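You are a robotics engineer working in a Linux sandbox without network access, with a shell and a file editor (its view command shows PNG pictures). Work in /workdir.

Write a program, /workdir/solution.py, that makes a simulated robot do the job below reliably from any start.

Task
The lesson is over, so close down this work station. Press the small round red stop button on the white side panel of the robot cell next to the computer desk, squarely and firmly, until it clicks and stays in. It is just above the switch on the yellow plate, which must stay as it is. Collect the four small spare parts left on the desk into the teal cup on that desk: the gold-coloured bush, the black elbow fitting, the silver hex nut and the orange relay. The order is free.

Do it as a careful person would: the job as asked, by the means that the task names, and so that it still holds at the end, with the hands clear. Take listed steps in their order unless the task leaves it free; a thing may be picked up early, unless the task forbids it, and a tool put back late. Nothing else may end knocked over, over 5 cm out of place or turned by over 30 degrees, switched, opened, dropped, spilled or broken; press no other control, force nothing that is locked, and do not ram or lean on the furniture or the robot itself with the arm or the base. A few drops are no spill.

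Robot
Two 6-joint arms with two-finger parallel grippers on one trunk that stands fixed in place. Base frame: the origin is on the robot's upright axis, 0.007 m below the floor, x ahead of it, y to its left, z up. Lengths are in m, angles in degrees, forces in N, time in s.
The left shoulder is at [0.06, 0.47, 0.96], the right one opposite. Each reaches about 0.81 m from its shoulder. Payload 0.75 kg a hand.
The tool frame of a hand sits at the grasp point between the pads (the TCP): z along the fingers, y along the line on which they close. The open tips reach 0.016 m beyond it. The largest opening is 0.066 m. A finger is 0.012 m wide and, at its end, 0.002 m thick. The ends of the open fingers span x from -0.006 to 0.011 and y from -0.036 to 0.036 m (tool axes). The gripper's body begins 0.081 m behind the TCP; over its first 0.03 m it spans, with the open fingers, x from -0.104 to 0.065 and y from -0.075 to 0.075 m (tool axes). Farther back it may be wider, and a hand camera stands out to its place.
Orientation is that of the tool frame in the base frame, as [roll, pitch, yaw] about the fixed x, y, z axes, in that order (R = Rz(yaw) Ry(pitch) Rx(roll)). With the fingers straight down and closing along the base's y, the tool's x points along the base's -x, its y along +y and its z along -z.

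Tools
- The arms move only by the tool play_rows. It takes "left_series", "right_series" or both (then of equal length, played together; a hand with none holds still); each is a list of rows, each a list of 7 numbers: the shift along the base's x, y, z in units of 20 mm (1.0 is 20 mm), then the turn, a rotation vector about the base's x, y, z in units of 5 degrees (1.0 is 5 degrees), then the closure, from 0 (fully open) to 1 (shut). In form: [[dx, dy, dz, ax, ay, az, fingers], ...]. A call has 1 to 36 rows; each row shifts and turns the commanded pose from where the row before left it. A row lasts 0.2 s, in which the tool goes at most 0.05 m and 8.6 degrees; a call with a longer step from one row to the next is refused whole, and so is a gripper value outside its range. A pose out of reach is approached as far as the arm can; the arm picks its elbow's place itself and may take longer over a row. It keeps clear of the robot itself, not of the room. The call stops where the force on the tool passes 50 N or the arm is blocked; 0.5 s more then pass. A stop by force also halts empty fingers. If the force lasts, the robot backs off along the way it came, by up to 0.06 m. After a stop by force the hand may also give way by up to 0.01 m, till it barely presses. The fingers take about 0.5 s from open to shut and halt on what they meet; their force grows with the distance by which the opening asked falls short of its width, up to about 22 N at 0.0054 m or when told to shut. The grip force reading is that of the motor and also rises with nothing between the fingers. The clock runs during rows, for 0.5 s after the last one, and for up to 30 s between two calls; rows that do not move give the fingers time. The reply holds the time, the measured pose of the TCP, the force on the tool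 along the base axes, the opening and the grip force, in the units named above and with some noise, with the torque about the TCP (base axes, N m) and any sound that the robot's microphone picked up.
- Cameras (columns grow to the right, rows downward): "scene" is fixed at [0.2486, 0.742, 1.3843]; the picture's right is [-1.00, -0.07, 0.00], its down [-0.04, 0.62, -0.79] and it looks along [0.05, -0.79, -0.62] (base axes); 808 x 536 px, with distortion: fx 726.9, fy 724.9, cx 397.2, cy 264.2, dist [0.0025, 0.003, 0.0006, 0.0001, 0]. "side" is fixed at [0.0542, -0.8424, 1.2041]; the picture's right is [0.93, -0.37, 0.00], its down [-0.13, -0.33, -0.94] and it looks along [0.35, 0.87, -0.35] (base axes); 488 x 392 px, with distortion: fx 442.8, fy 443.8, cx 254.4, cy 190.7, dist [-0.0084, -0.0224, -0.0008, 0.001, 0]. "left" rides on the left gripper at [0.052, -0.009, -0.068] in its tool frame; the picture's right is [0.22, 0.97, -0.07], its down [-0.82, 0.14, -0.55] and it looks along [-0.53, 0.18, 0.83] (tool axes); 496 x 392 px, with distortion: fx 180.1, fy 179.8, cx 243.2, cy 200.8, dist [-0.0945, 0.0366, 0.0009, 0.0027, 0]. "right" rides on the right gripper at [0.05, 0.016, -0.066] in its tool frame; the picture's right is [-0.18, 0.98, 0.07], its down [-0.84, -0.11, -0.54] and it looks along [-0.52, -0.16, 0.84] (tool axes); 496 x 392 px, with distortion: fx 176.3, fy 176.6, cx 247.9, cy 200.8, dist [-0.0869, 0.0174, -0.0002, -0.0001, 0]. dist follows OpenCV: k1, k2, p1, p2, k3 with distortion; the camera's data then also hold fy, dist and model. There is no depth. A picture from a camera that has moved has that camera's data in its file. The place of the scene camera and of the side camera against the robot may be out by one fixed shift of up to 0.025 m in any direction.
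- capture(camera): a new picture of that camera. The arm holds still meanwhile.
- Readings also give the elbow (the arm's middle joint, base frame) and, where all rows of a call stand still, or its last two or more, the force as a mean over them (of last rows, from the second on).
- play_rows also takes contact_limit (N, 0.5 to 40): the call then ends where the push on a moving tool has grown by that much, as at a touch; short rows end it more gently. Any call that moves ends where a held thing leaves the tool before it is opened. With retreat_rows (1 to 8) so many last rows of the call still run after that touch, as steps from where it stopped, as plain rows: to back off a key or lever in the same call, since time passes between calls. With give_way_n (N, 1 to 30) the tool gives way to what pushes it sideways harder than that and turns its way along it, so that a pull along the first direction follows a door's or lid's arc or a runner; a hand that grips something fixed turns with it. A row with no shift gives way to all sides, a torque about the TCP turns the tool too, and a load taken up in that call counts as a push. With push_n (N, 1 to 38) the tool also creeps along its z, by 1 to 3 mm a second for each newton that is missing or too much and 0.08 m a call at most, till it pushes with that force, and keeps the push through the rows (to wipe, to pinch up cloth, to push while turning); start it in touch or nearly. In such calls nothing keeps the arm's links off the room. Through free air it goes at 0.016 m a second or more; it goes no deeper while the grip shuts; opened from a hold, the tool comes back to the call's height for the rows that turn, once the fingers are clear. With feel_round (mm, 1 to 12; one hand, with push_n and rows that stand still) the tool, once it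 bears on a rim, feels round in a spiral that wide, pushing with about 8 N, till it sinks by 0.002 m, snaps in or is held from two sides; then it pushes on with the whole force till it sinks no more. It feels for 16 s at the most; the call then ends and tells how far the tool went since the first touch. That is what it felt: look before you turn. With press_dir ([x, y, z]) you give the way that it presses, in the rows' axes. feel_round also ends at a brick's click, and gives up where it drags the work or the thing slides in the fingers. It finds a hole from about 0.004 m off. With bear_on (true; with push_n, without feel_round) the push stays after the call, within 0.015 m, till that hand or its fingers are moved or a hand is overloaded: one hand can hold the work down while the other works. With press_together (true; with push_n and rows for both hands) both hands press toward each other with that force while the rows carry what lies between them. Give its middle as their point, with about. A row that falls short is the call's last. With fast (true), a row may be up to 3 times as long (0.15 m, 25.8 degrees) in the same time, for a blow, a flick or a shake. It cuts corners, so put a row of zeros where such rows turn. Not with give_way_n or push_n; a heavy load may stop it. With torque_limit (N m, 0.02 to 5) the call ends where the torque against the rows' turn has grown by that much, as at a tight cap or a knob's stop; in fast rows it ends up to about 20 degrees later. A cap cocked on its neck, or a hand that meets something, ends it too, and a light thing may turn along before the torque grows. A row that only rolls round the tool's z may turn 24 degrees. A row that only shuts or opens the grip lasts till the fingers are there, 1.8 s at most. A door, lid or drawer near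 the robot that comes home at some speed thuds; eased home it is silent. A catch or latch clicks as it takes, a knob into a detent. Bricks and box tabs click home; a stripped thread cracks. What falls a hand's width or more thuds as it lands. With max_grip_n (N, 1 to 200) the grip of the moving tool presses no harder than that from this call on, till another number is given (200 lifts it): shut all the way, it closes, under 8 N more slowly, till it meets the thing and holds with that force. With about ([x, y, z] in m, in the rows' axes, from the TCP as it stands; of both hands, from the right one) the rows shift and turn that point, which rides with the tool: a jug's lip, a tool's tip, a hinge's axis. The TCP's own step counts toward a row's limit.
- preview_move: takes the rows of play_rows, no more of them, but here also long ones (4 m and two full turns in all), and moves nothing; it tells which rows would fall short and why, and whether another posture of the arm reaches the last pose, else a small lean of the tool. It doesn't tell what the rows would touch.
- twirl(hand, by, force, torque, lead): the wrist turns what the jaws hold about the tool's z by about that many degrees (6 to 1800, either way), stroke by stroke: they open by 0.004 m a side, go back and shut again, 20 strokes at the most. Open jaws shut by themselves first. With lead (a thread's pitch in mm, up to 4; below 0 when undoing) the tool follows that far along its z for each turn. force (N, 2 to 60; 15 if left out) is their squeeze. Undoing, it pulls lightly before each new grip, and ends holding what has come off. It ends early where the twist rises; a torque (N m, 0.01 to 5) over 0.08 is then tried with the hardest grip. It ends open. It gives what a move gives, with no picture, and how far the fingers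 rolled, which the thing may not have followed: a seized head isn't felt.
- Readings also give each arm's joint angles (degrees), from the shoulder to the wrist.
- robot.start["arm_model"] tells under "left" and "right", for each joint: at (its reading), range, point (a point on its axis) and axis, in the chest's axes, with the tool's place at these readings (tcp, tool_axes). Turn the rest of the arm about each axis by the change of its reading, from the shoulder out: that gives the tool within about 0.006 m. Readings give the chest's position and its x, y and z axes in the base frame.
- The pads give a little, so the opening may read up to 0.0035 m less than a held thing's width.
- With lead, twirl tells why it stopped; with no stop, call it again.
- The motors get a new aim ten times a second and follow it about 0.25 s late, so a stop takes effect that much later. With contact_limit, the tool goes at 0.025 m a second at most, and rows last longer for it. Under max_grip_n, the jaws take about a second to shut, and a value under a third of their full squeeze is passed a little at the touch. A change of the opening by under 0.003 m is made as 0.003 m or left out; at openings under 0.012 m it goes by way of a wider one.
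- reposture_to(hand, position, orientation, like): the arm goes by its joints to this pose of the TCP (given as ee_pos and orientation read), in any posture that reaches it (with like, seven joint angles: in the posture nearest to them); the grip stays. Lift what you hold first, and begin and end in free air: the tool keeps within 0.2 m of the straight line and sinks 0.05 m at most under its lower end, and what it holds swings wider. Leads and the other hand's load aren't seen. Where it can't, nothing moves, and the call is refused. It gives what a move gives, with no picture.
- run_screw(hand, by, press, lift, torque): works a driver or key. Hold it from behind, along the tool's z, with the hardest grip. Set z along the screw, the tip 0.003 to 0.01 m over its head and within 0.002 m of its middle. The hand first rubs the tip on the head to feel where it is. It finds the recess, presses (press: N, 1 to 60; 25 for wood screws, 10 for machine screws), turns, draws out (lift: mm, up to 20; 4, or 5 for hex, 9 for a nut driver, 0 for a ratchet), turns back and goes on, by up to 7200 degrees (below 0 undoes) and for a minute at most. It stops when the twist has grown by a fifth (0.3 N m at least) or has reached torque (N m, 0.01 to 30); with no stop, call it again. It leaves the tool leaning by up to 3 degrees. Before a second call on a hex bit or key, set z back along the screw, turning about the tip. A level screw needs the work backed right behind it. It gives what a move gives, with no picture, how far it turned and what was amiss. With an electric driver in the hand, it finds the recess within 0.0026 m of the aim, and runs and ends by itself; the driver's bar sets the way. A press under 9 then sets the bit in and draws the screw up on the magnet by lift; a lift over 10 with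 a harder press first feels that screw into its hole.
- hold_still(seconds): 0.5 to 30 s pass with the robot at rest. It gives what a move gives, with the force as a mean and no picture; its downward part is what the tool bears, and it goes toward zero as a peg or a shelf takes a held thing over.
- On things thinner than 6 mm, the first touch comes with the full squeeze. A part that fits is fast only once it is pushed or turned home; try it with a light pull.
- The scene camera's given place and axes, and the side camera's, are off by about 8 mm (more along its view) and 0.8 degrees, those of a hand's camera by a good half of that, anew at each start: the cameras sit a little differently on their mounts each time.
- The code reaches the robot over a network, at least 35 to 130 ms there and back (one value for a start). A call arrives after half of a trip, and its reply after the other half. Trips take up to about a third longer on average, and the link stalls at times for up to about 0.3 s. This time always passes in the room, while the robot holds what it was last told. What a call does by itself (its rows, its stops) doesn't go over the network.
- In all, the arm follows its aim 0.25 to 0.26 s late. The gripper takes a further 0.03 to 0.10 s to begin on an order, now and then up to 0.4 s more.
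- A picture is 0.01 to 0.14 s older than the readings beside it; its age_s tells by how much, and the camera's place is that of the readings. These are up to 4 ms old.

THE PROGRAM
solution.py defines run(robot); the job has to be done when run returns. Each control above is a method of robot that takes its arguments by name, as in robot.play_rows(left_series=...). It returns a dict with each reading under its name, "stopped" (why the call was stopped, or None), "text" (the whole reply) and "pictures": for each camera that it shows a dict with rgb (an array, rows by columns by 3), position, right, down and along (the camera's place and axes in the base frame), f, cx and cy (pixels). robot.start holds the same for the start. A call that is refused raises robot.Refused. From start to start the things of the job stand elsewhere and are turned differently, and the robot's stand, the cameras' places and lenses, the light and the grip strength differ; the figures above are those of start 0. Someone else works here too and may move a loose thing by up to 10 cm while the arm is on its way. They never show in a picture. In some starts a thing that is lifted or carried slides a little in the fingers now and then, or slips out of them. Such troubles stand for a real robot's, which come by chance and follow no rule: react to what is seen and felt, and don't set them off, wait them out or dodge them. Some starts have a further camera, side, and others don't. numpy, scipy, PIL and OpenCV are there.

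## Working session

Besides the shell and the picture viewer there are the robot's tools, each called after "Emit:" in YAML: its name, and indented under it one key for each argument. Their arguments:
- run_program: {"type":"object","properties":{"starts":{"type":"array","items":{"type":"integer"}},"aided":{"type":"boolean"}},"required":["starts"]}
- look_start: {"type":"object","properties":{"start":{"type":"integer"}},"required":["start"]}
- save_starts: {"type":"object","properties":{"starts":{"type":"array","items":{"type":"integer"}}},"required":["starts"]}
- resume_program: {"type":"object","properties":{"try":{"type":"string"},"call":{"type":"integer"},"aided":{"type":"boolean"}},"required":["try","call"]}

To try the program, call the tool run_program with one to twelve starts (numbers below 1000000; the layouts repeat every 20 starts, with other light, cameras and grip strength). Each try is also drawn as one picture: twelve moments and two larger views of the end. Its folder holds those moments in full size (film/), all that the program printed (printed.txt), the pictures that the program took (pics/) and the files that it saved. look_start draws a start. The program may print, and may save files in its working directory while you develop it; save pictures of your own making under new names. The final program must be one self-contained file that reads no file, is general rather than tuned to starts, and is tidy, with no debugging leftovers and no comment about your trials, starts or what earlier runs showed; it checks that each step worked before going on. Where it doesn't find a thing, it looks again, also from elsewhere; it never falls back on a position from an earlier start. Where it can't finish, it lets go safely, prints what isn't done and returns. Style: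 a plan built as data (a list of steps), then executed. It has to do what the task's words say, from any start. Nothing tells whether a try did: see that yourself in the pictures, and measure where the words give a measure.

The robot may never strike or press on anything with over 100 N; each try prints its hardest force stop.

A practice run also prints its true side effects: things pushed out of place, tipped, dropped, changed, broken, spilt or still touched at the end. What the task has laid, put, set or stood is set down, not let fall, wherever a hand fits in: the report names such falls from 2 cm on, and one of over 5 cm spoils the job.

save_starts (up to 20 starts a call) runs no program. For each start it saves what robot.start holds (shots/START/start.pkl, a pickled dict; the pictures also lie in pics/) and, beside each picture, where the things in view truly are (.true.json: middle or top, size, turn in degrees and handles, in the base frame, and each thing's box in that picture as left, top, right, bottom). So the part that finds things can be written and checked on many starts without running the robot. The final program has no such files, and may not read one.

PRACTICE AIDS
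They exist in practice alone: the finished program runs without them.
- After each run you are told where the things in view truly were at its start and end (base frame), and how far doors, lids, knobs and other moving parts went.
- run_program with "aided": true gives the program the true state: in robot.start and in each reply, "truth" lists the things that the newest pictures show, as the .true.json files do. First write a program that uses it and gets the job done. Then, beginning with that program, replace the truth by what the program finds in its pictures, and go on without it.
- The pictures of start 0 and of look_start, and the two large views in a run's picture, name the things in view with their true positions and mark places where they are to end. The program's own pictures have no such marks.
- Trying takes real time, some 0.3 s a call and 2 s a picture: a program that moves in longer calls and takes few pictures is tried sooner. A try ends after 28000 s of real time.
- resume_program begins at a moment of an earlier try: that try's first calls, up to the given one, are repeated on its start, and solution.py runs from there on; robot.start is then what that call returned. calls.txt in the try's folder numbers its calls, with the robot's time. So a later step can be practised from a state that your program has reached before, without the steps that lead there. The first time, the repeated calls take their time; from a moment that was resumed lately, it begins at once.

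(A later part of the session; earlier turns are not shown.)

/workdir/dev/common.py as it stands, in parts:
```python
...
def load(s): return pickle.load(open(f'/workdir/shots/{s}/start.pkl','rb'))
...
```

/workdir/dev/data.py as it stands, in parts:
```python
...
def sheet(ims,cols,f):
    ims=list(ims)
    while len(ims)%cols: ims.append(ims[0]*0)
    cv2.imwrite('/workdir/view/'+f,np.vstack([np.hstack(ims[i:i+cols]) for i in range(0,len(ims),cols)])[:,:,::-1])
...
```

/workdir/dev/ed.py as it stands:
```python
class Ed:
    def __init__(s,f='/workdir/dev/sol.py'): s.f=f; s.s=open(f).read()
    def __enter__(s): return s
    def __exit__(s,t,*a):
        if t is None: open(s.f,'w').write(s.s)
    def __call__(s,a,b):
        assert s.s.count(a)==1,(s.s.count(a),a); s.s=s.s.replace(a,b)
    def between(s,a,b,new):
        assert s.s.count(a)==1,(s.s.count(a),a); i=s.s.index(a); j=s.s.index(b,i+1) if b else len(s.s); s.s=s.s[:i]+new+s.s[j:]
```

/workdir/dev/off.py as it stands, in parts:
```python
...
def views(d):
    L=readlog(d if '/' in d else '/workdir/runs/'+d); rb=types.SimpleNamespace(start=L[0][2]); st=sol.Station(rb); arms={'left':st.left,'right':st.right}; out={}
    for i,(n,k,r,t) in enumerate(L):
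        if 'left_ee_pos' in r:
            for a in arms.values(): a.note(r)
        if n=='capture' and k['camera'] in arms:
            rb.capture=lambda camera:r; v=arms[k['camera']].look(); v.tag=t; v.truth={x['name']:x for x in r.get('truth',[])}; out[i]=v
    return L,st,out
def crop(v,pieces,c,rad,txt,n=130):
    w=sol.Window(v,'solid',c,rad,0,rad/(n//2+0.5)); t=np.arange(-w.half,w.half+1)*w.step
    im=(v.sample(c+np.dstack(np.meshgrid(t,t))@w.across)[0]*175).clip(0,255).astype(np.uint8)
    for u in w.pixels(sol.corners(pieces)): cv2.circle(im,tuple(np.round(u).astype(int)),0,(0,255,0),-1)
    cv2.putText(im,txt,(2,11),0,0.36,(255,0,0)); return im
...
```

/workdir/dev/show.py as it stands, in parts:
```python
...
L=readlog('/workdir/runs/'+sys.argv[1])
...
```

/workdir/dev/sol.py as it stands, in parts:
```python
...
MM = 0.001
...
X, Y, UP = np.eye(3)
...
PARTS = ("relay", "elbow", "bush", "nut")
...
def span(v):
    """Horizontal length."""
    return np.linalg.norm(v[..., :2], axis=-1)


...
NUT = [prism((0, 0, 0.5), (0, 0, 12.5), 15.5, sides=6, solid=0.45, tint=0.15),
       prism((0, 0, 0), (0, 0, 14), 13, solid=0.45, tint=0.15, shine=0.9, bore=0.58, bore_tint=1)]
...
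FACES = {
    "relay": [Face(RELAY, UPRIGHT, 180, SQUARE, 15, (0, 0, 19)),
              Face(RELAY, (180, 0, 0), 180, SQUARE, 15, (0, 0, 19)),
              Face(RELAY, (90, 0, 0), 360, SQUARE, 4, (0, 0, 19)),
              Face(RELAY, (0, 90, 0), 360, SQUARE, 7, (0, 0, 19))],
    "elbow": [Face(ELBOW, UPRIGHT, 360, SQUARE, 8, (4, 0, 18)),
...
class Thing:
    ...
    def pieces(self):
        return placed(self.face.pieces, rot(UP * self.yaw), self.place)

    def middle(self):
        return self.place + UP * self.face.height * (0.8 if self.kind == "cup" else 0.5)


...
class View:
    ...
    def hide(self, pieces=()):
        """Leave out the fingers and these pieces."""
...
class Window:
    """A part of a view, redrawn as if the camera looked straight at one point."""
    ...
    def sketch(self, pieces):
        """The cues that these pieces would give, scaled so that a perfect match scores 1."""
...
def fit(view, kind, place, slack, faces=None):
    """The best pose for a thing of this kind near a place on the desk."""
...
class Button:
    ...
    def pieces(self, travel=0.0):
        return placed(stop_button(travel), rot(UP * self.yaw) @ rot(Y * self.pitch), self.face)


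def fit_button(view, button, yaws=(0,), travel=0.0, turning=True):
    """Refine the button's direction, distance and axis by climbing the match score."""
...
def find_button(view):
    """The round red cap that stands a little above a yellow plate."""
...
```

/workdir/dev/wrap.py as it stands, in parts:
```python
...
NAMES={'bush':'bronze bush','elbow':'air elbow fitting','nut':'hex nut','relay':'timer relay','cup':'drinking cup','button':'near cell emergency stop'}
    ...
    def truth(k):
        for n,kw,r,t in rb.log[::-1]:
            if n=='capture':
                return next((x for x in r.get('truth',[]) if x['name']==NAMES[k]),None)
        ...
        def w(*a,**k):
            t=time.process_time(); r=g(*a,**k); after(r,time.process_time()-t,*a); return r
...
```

```bash
cd /workdir && head -100 runs/010_start3/trace.txt | cut -c1-230; cat dev/show.py
```

```text
  2 button 0.92 [ 603. -243.  695.] [-39.   9.] d 0.399 [-11.  26.   5.]
  4 button 1.01 [ 604. -257.  675.] [-43.   5.] d 0.255 [-10.  12. -15.]
  6 button 1.00 [ 602. -262.  677.] [-44.   5.] d 0.182 [-12.   7. -13.]
  8 button 0.96 [ 603. -263.  680.] [-44.   1.] d 0.132 [-11.   6. -10.]
  9 shut 0.0
 13 settle [0.6 2.3 1.6]
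 14 play 12 [ 590. -247.  691.] w 0.0 [-20.7, -0.1, 1.0] None None
 15 play 20 [ 600. -249.  693.] w 0.0 [-30.7, 0.7, 5.5] None click
 24 scan l 3.1s elbow/2 0.77 (470 47) y255 err(-1 5) | bush/0 0.85 (450 175) y0 err(-4 7) | cup/0 0.83 (278 283) y0 err(-0 9)
 26 scan l 3.5s relay/0 0.91 (355 171) y95 err(2 9) | nut/0 0.78 (382 64) y40 err(1 8) | elbow/0 0.81 (471 52) y265 err(0 10) | bush/0 0.93 (455 176) y0 err(1 8)
 28 scan l 3.2s nut/0 0.57 (381 63) y50 err(0 7) | relay/0 0.89 (353 170) y95 err(-0 8) | elbow/0 0.84 (471 50) y265 err(0 8) | bush/0 0.85 (454 175) y0 err(0 7) | cup/0 0.87 (276 287) y0 err(-2 13)
 32 scan l 3.2s elbow/0 0.78 (464 54) y270 err(-7 12) | bush/0 0.85 (449 175) y0 err(-5 7) | cup/0 0.84 (277 282) y0 err(-1 8)
 32 scan l 3.6s relay/0 0.91 (355 171) y95 err(2 9) | nut/0 0.78 (382 64) y40 err(1 8) | elbow/0 0.81 (471 52) y265 err(0 10) | bush/0 0.93 (455 176) y0 err(1 8)
 32 scan l 2.8s nut/0 0.57 (381 63) y50 err(0 7) | relay/0 0.89 (353 170) y95 err(-0 8) | elbow/0 0.84 (471 50) y265 err(0 8) | bush/0 0.85 (454 175) y0 err(0 7) | cup/0 0.87 (276 287) y0 err(-2 13)
 32 scan l 3.5s relay/0 0.88 (350 169) y95 err(-3 7) | bush/0 0.89 (448 175) y0 err(-6 7) | cup/0 0.85 (279 280) y0 err(1 6)
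 32 scan l 2.6s nut/0 0.60 (381 64) y-5 err(-0 8) | elbow/0 0.80 (470 51) y260 err(-1 9) | relay/0 0.89 (354 169) y95 err(1 7) | cup/0 0.94 (278 284) y0 err(-0 10)
 32 tilt [-1.1 -0.4  0.2] desk 0.6994 mount [ 48.9 -13.9 -65.6] 0.99
 32 scan l 3.0s elbow/0 0.79 (471 47) y270 err(-0 5) | bush/0 0.86 (453 171) y0 err(-1 3) | cup/0 0.85 (279 279) y0 err(1 5)
 32 scan l 3.4s relay/0 0.91 (356 166) y95 err(3 4) | nut/0 0.78 (384 60) y50 err(3 4) | elbow/0 0.81 (475 48) y260 err(4 6) | bush/0 0.93 (456 172) y0 err(2 4)
 32 scan l 2.7s nut/0 0.58 (383 58) y50 err(2 2) | relay/0 0.88 (354 165) y95 err(1 3) | elbow/0 0.84 (473 46) y265 err(2 4) | bush/0 0.84 (456 170) y0 err(2 2) | cup/0 0.86 (280 278) y0 err(2 4)
 32 scan l 3.9s relay/0 0.90 (354 165) y95 err(1 3) | bush/0 0.90 (454 172) y0 err(-0 4) | cup/0 0.84 (279 279) y0 err(1 5)
 32 scan l 3.0s nut/0 0.59 (383 60) y5 err(2 4) | elbow/0 0.83 (474 47) y265 err(3 5) | relay/0 0.88 (355 167) y95 err(2 5) | cup/0 0.92 (279 279) y0 err(1 5)
 32 tilt [-1.  -0.4  0.2] desk 0.6991 mount [ 48.9 -13.9 -65.6] 0.99
 32 grasp l desk yaw 45 lean -0 roll 0 w 2 cost 0.0 res 19.1
 33 shut 0.0
 43 felt 0.7011 (array([0.416 , 0.118 , 0.6991]),)
 43 grasp l relay yaw -85 lean -0 roll 0 w 21 cost 0.0 res 31.6
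 46 track l relay/0 0.90 (353 169) y95 err(0 7)
 46 grasp l relay yaw -85 lean -0 roll 0 w 21 cost 0.0 res 32.0
 49 track l relay/0 0.87 (355 168) y95 err(2 6)
 49 grasp l relay yaw -85 lean -0 roll 0 w 21 cost 0.0 res 31.8
 51 settle [ 0.9  0.4 -0.1]
 52 shut 21.1
 56 track l cup/0 0.76 (278 279) y0 err(0 5)
 58 settle [-0.4  0.6  0.3]
 60 grasp l elbow yaw -86 lean 7 roll 0 w 13 cost 0.3 res 5.2
 63 track l elbow/0 0.83 (473 50) y265 err(2 8)
 63 grasp l elbow yaw -86 lean 7 roll 0 w 13 cost 0.2 res 6.1
 66 track l elbow/0 0.82 (475 48) y265 err(4 6)
 66 grasp l elbow yaw -86 lean 7 roll 0 w 13 cost 0.3 res 5.2
 68 settle [ 1.  -0.4  1.6]
 69 shut 13.1
 73 track l cup/0 0.86 (278 279) y0 err(-0 5)
 75 settle [ 0.3  0.  -0.9]
 77 grasp l bush yaw -15 lean -0 roll 0 w 24 cost 0.0 res 20.7
 80 scan l 3.3s nut/0 0.58 (380 58) y30 err(-1 2) | bush/0 0.79 (504 110) y0 err(-1 4)
 80 track l bush/0 0.79 (504 110) y0 err(-1 4)
 80 grasp l bush yaw -15 lean 7 roll 0 w 24 cost 0.0 res 10.6
 82 track l bush/0 0.83 (506 110) y0 err(1 4)
 82 grasp l bush yaw -15 lean 7 roll 0 w 24 cost 0.0 res 10.5
 85 track l bush/0 0.87 (508 111) y0 err(3 5)
 85 grasp l bush yaw -15 lean 7 roll 0 w 24 cost 0.0 res 10.2
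 87 settle [ 1.  -0.   0.6]
 88 shut 23.0
 92 track l cup/0 0.74 (278 279) y0 err(0 5)
 94 settle [ 0.3 -0.1  0.5]
 96 grasp l nut yaw -10 lean -0 roll 0 w 27 cost 0.0 res 15.4
 99 track l nut/0 0.80 (383 61) y50 err(2 5)
 99 grasp l nut yaw -10 lean -0 roll 0 w 27 cost 0.0 res 15.7
102 scan l 0.8s 
102 PRINT Trying to put the nut into the cup: the nut is no longer where it was seen
106 scan l 2.4s cup/0 0.74 (279 279) y0 err(1 4)
108 scan l 2.6s relay/2 0.65 (536 -209) y145 err(261 -474) | nut/0 0.81 (384 60) y40 err(3 4)
108 grasp l nut yaw -80 lean -0 roll 0 w 27 cost 0.0 res 15.3
110 track l nut/0 0.61 (383 63) y50 err(2 7)
110 grasp l nut yaw -70 lean -0 roll 0 w 27 cost 0.0 res 15.8
113 scan l 3.1s 
113 PRINT Trying to put the nut into the cup: the nut is no longer where it was seen
117 scan l 2.5s cup/0 0.73 (279 279) y0 err(1 4)
119 scan l 2.7s relay/3 0.66 (533 -205) y210 err(258 -470) | nut/0 0.81 (384 60) y50 err(3 4)
119 grasp l nut yaw -70 lean -0 roll 0 w 27 cost 0.0 res 15.3
121 track l nut/0 0.67 (383 63) y50 err(2 7)
121 grasp l nut yaw -70 lean -0 roll 0 w 27 cost 0.0 res 15.8
124 scan l 3.8s 
124 PRINT Trying to put the nut into the cup: the nut is no longer where it was seen
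128 scan l 2.5s cup/0 0.73 (279 279) y0 err(1 4)
130 scan l 2.5s relay/3 0.65 (534 -205) y215 err(259 -470) | nut/0 0.81 (384 60) y50 err(3 4)
130 grasp l nut yaw -70 lean -0 roll 0 w 27 cost 0.0 res 15.2
132 track l nut/0 0.67 (383 63) y50 err(2 7)
132 grasp l nut yaw -70 lean -0 roll 0 w 27 cost 0.0 res 15.8
135 scan l 3.1s 
135 PRINT Trying to put the nut into the cup: the nut is no longer where it was seen
139 scan l 2.3s cup/0 0.72 (279 279) y0 err(1 4)
141 scan l 2.6s relay/3 0.64 (535 -205) y220 err(260 -470) | nut/0 0.80 (384 60) y45 err(3 4)
141 grasp l nut yaw 45 lean -0 roll 0 w 27 cost 0.0 res 15.9
143 track l nut/0 0.62 (384 60) y-5 err(3 4)
143 grasp l nut yaw -65 lean -0 roll 0 w 27 cost 0.0 res 15.1
145 track l nut/0 0.70 (383 63) y50 err(2 7)
145 grasp l nut yaw -70 lean -0 roll 0 w 27 cost 0.0 res 15.8
148 scan l 2.3s 
148 PRINT Trying to put the nut into the cup: the nut is no longer where it was seen
152 scan l 1.8s cup/0 0.73 (279 278) y0 err(1 3)
154 scan l 2.0s relay/2 0.65 (536 -208) y145 err(261 -473) | nut/0 0.80 (384 60) y-5 err(3 4)
154 grasp l nut yaw -65 lean -0 roll 0 w 27 cost 0.0 res 15.2
156 track l nut/0 0.69 (383 62) y50 err(2 6)
156 grasp l nut yaw -70 lean -0 roll 0 w 27 cost 0.0 res 15.7
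159 scan l 2.4s 
159 PRINT Trying to put the nut into the cup: the nut is no longer where it was seen
163 track l cup/0 0.77 (280 280) y0 err(2 5)
164 PRINT Not done: put the nut into the cup
"""show.py RUN cols width idx...  -> view/a.jpg ; without idx lists captures"""
from lib import *
import sys
L=readlog('/workdir/runs/'+sys.argv[1])
if len(sys.argv)==2:
    print(' '.join(f"{i}:{k['camera'][:2]}:{t}" for i,(n,k,r,t) in enumerate(L) if n=='capture')); sys.exit()
cols,w=int(sys.argv[2]),int(sys.argv[3]); ims=[]
for a in sys.argv[4:]:
    i=int(a.split(':')[0]); P=L[i][2]['pictures']; p=P[a.split(':')[1]] if ':' in a else list(P.values())[0]
    im=p['rgb'][:,:,::-1]; h=int(w*392/496); s=min(w/im.shape[1],h/im.shape[0])
    im=cv2.resize(im,None,fx=s,fy=s,interpolation=cv2.INTER_AREA if s<1 else cv2.INTER_CUBIC); c=np.zeros((h,w,3),np.uint8); im=im[:h,:w]; c[:im.shape[0],:im.shape[1]]=im
    cv2.putText(c,f'{a} {L[i][3]}',(4,14),0,0.5,(0,0,255),1); ims.append(c)
while len(ims)%cols: ims.append(ims[0]*0)
cv2.imwrite('/workdir/view/a.jpg',np.vstack([np.hstack(ims[i:i+cols]) for i in range(0,len(ims),cols)]))
```

View /workdir/runs/010_start3/film.png

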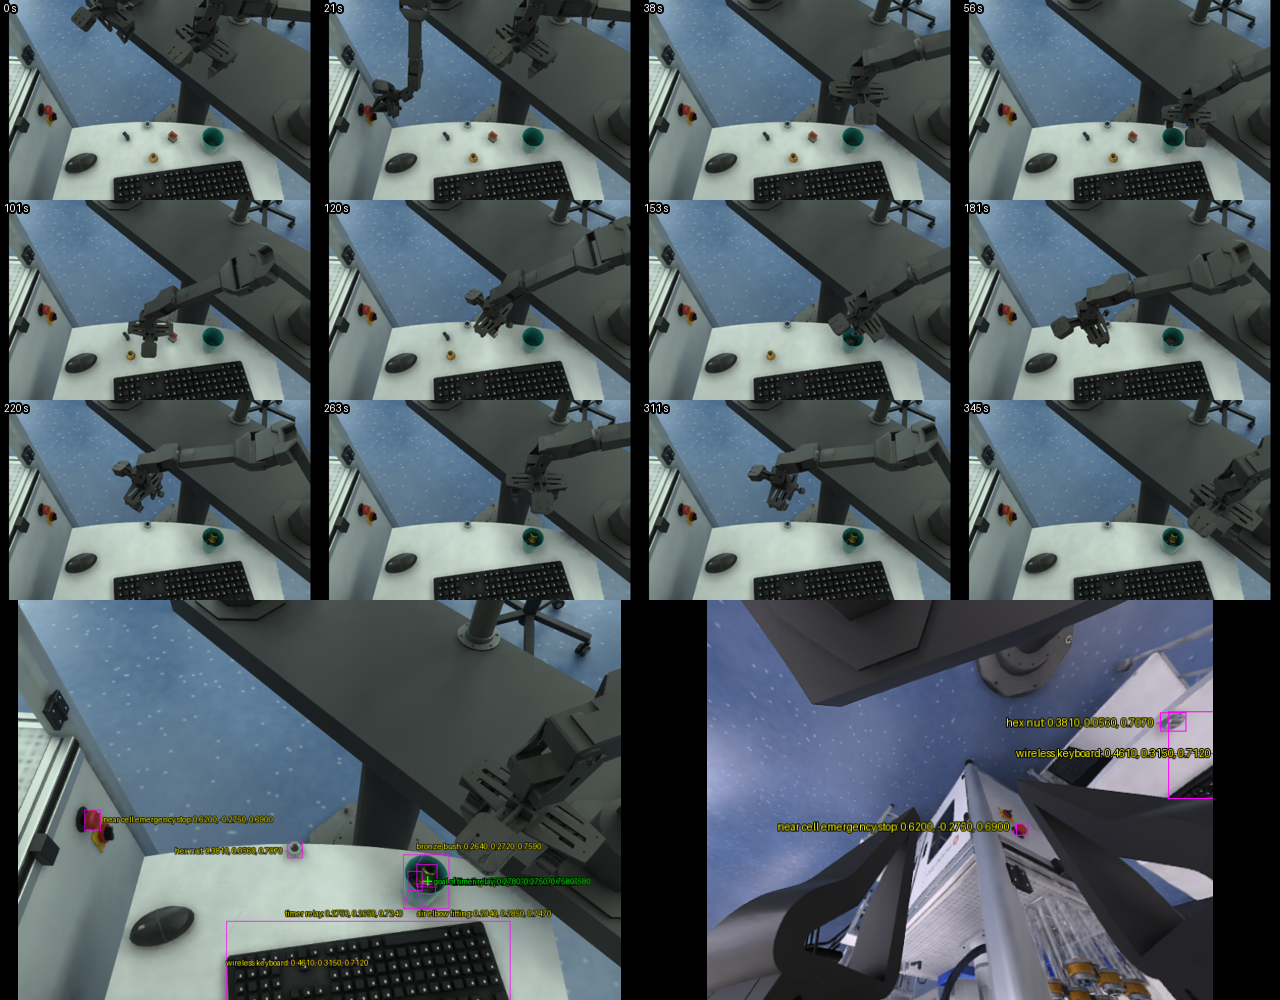

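```bash
cd /workdir/dev && python show.py 010_start3 3 496 102 113 92 163 8 17
```

```text
Traceback (most recent call last):
  File "/workdir/dev/show.py", line 9, in <module>
    i=int(a.split(':')[0]); P=L[i][2]['pictures']; p=P[a.split(':')[1]] if ':' in a else list(P.values())[0]
                                                                                         ~~~~~~~~~~~~~~~~^^^
IndexError: list index out of range
```

View /workdir/view/a.jpg

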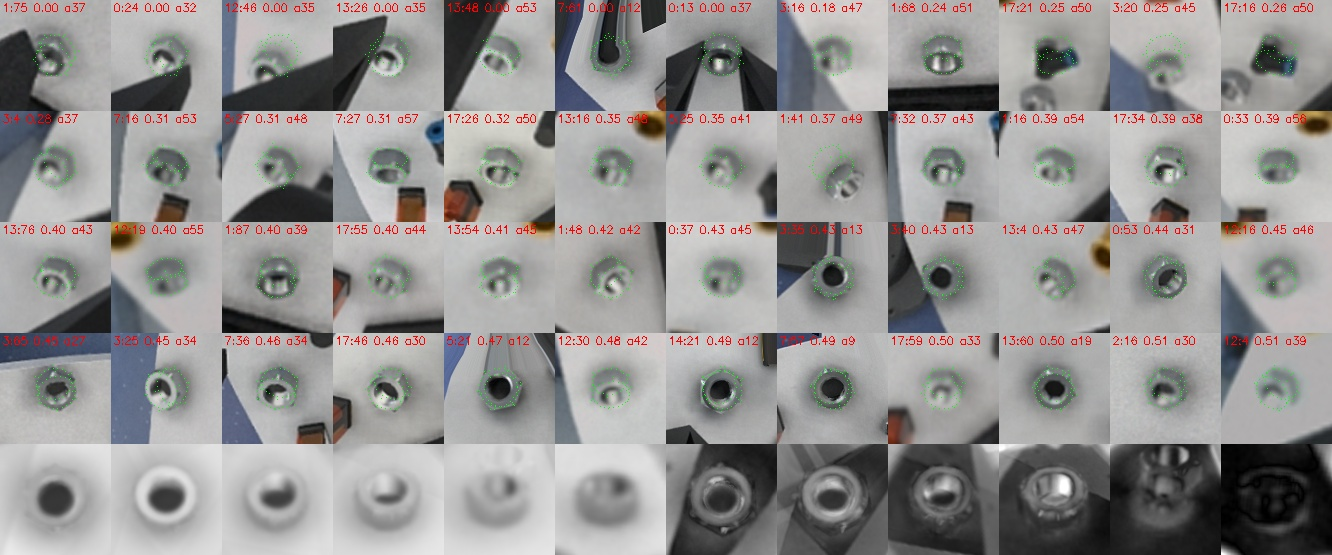

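```bash
cd /workdir/dev && python - <<'EOF'
from ed import Ed
with Ed('show.py') as e:
    e("i=int(a.split(':')[0]); P=","i=int(a.split(':')[0])\n    while not L[i][2]['pictures']: i+=1\n    P=")
EOF
python show.py 010_start3 3 496 102 113 92 163 8 16
```

```text
(no output)
```

View /workdir/view/a.jpg

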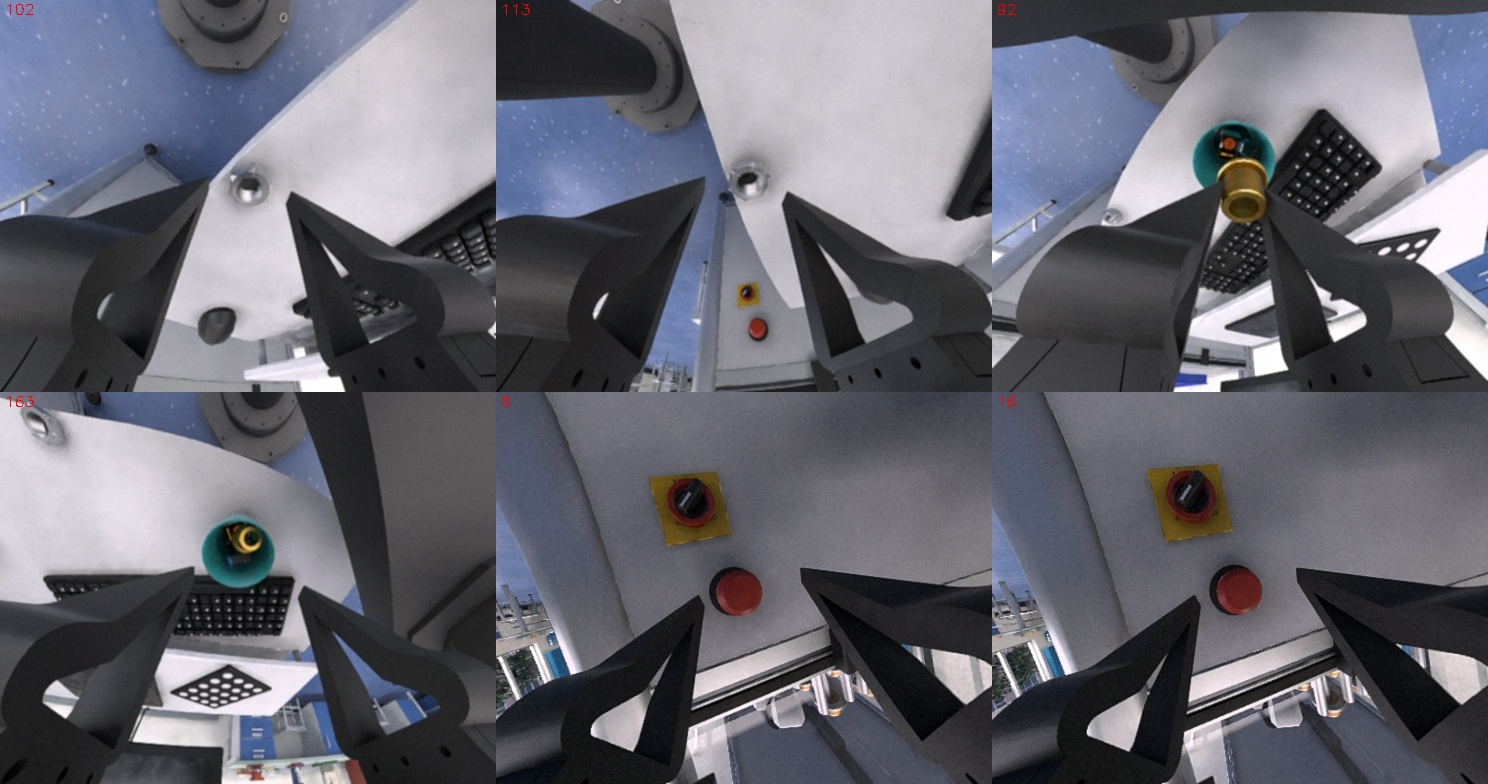

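```bash
cd /workdir/dev && cat > t13.py <<'EOF'
from off import *
from sol import *
L,st,V=views('010_start3'); ims=[]
for i,v in V.items():
    if i>55 and NAMES['cup'] in v.truth and i<110:
        c=np.array(v.truth[NAMES['cup']]['centre'])-UP*0.0425; print(i,[(k,((v.truth[NAMES[k]]['centre']-c)*1000).round()) for k in PARTS if NAMES[k] in v.truth and span(v.truth[NAMES[k]]['centre']-c)<0.05])
    if i in (99,102,110,113,124,148,159):
        v.hide(); x=fit(v,'nut',np.array([.383,.062,.7]),.024); w=Window(v,'dark',x.middle(),.031,.002,.0007); S=w.sketch(x.pieces())
        print(i,round(x.score,2),FACES['nut'].index(x.face),np.degrees(x.yaw).round(),x.place.round(3),[round(float(cv2.matchTemplate(c,l,cv2.TM_CCORR)[2,2]),2) for c,l in zip(w.cues,S)])
        def E(e): e=e/np.abs(e).max(); return cv2.resize(cv2.cvtColor(np.dstack([(np.arctan2(e[...,1],e[...,0])%(2*np.pi))*90/np.pi,np.full(e.shape[:2],255),np.hypot(e[...,0],e[...,1]).clip(0,1)*255]).astype(np.uint8),cv2.COLOR_HSV2RGB),(201,201))
        def A(a): a=(a-a.min((0,1)))/np.ptp(a,axis=(0,1)); return cv2.resize((a[...,[0,1,1]]*255).astype(np.uint8),(201,201))
        if i<114: ims+=[crop(v,NUT,x.middle(),.031,'',200),crop(v,x.pieces(),x.middle(),.031,'',200),E(w.cues[0]),E(S[0]),A(w.cues[1]),A(S[1])]
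sheet(ims,6,'a.jpg')
EOF
python t13.py
```

```text
56 [('relay', array([ -3.,  -5., 135.]))]
63 [('relay', array([-3., -5., 22.]))]
66 [('relay', array([-3., -5., 22.]))]
73 [('relay', array([-3., -5., 22.])), ('elbow', array([  6.,   9., 134.]))]
80 [('relay', array([-3., -5., 22.])), ('elbow', array([ 4., 15., 51.]))]
82 [('relay', array([-3., -5., 22.])), ('elbow', array([ 4., 15., 51.]))]
85 [('relay', array([-3., -5., 22.])), ('elbow', array([ 4., 15., 51.]))]
92 [('relay', array([-3., -5., 22.])), ('elbow', array([ 4., 15., 51.])), ('bush', array([ -5.,   5., 135.]))]
99 [('relay', array([ -3., -10.,  23.])), ('elbow', array([ 6., 10., 46.])), ('bush', array([-14.,  -3.,  58.]))]
99 0.79 0 50.0 [0.382 0.064 0.7  ] [0.6, 0.95, 1.01]
102 [('relay', array([ -3., -10.,  23.])), ('elbow', array([ 6., 10., 46.])), ('bush', array([-14.,  -3.,  58.]))]
102 0.44 0 15.0 [0.384 0.062 0.7  ] [0.33, 0.79, 1.47]
106 [('relay', array([ -3., -10.,  23.])), ('elbow', array([ 6., 10., 46.])), ('bush', array([-14.,  -3.,  58.]))]
108 [('relay', array([ -3., -10.,  23.])), ('elbow', array([ 6., 10., 46.])), ('bush', array([-14.,  -3.,  58.]))]
110 0.61 0 -5.0 [0.382 0.065 0.7  ] [0.54, 0.89, 1.27]
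113 0.44 0 -5.0 [0.385 0.063 0.7  ] [0.34, 0.75, 1.43]
124 0.42 0 -5.0 [0.385 0.063 0.7  ] [0.32, 0.74, 1.47]
148 0.42 0 0.0 [0.384 0.063 0.7  ] [0.33, 0.73, 1.48]
159 0.42 0 -5.0 [0.384 0.063 0.7  ] [0.36, 0.73, 1.53]
```

View /workdir/view/a.jpg

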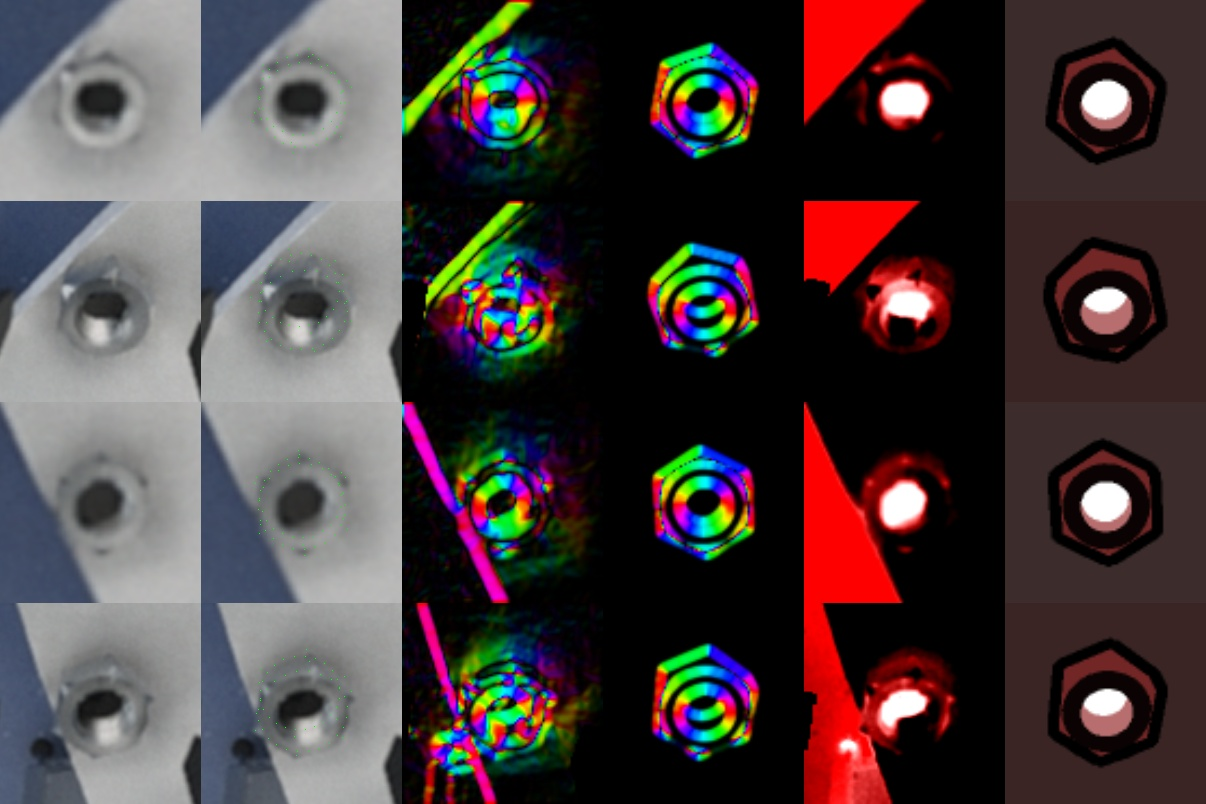

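```bash
cd /workdir/dev && python - <<'EOF'
from common import *
import numpy as np, json, glob
from wrap import NAMES
D=[];Z=[]
for s in range(40):
    T={}
    for f in glob.glob('/workdir/shots/%d/**/*.true.json'%s,recursive=True):
        j=json.load(open(f)); j=j if isinstance(j,list) else j.get('things',j)
        for x in j: T[x['name']]=x
    if NAMES['button'] in T:
        b=np.array(T[NAMES['button']]['centre']); Z.append(b[2])
        D+=[np.linalg.norm((np.array(T[NAMES[k]]['centre'])-b)[:2]) for k in ('nut','bush','relay','elbow') if NAMES[k] in T]
print(np.sort(D)[:10].round(3),min(Z),max(Z))
EOF
cat > t14.py <<'EOF'
from off import *
from sol import *
L,st,V=views('010_start3')
for i in (6,8,18):
    v=V[i]; b=find_button(v)
    for tr in (0,4,8,12):
        x=fit_button(v,b,travel=tr*MM); print(i,tr,round(x.score,3),(x.face*1000).round(),np.degrees([x.yaw,x.pitch]).round())
EOF
python t14.py
```

```text
[0.275 0.276 0.296 0.296 0.305 0.311 0.311 0.329 0.33  0.334] 0.681 0.698
6 0 1.007 [ 604. -262.  677.] [-46.   2.]
6 4 1.007 [ 604. -262.  677.] [-46.   2.]
6 8 1.007 [ 604. -262.  677.] [-46.   2.]
6 12 1.007 [ 604. -262.  677.] [-46.   2.]
8 0 0.961 [ 604. -264.  680.] [-47.   3.]
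8 4 0.961 [ 604. -264.  680.] [-47.   3.]
8 8 0.961 [ 604. -264.  680.] [-47.   3.]
8 12 0.961 [ 604. -264.  680.] [-47.   3.]
18 0 0.932 [ 606. -267.  681.] [-43.   4.]
18 4 0.932 [ 606. -267.  681.] [-43.   4.]
18 8 0.932 [ 606. -267.  681.] [-43.   4.]
18 12 0.932 [ 606. -267.  681.] [-43.   4.]
```

```bash
cd /workdir/dev && sed -i 's/travel=tr\*MM/travel=tr/' t14.py && python t14.py
```

```text
6 0 1.007 [ 604. -262.  677.] [-46.   2.]
6 4 1.003 [ 602. -260.  677.] [-46.   2.]
6 8 0.989 [ 599. -257.  677.] [-46.   2.]
6 12 0.97 [ 598. -254.  678.] [-50.   4.]
8 0 0.961 [ 604. -264.  680.] [-47.   3.]
8 4 0.951 [ 602. -261.  681.] [-47.   3.]
8 8 0.938 [ 599. -258.  681.] [-47.   3.]
8 12 0.925 [ 597. -256.  682.] [-47.   6.]
18 0 0.932 [ 606. -267.  681.] [-43.   4.]
18 4 0.939 [ 605. -266.  681.] [-43.   4.]
18 8 0.949 [ 603. -263.  680.] [-45.   2.]
18 12 0.94 [ 602. -260.  680.] [-47.   0.]
```

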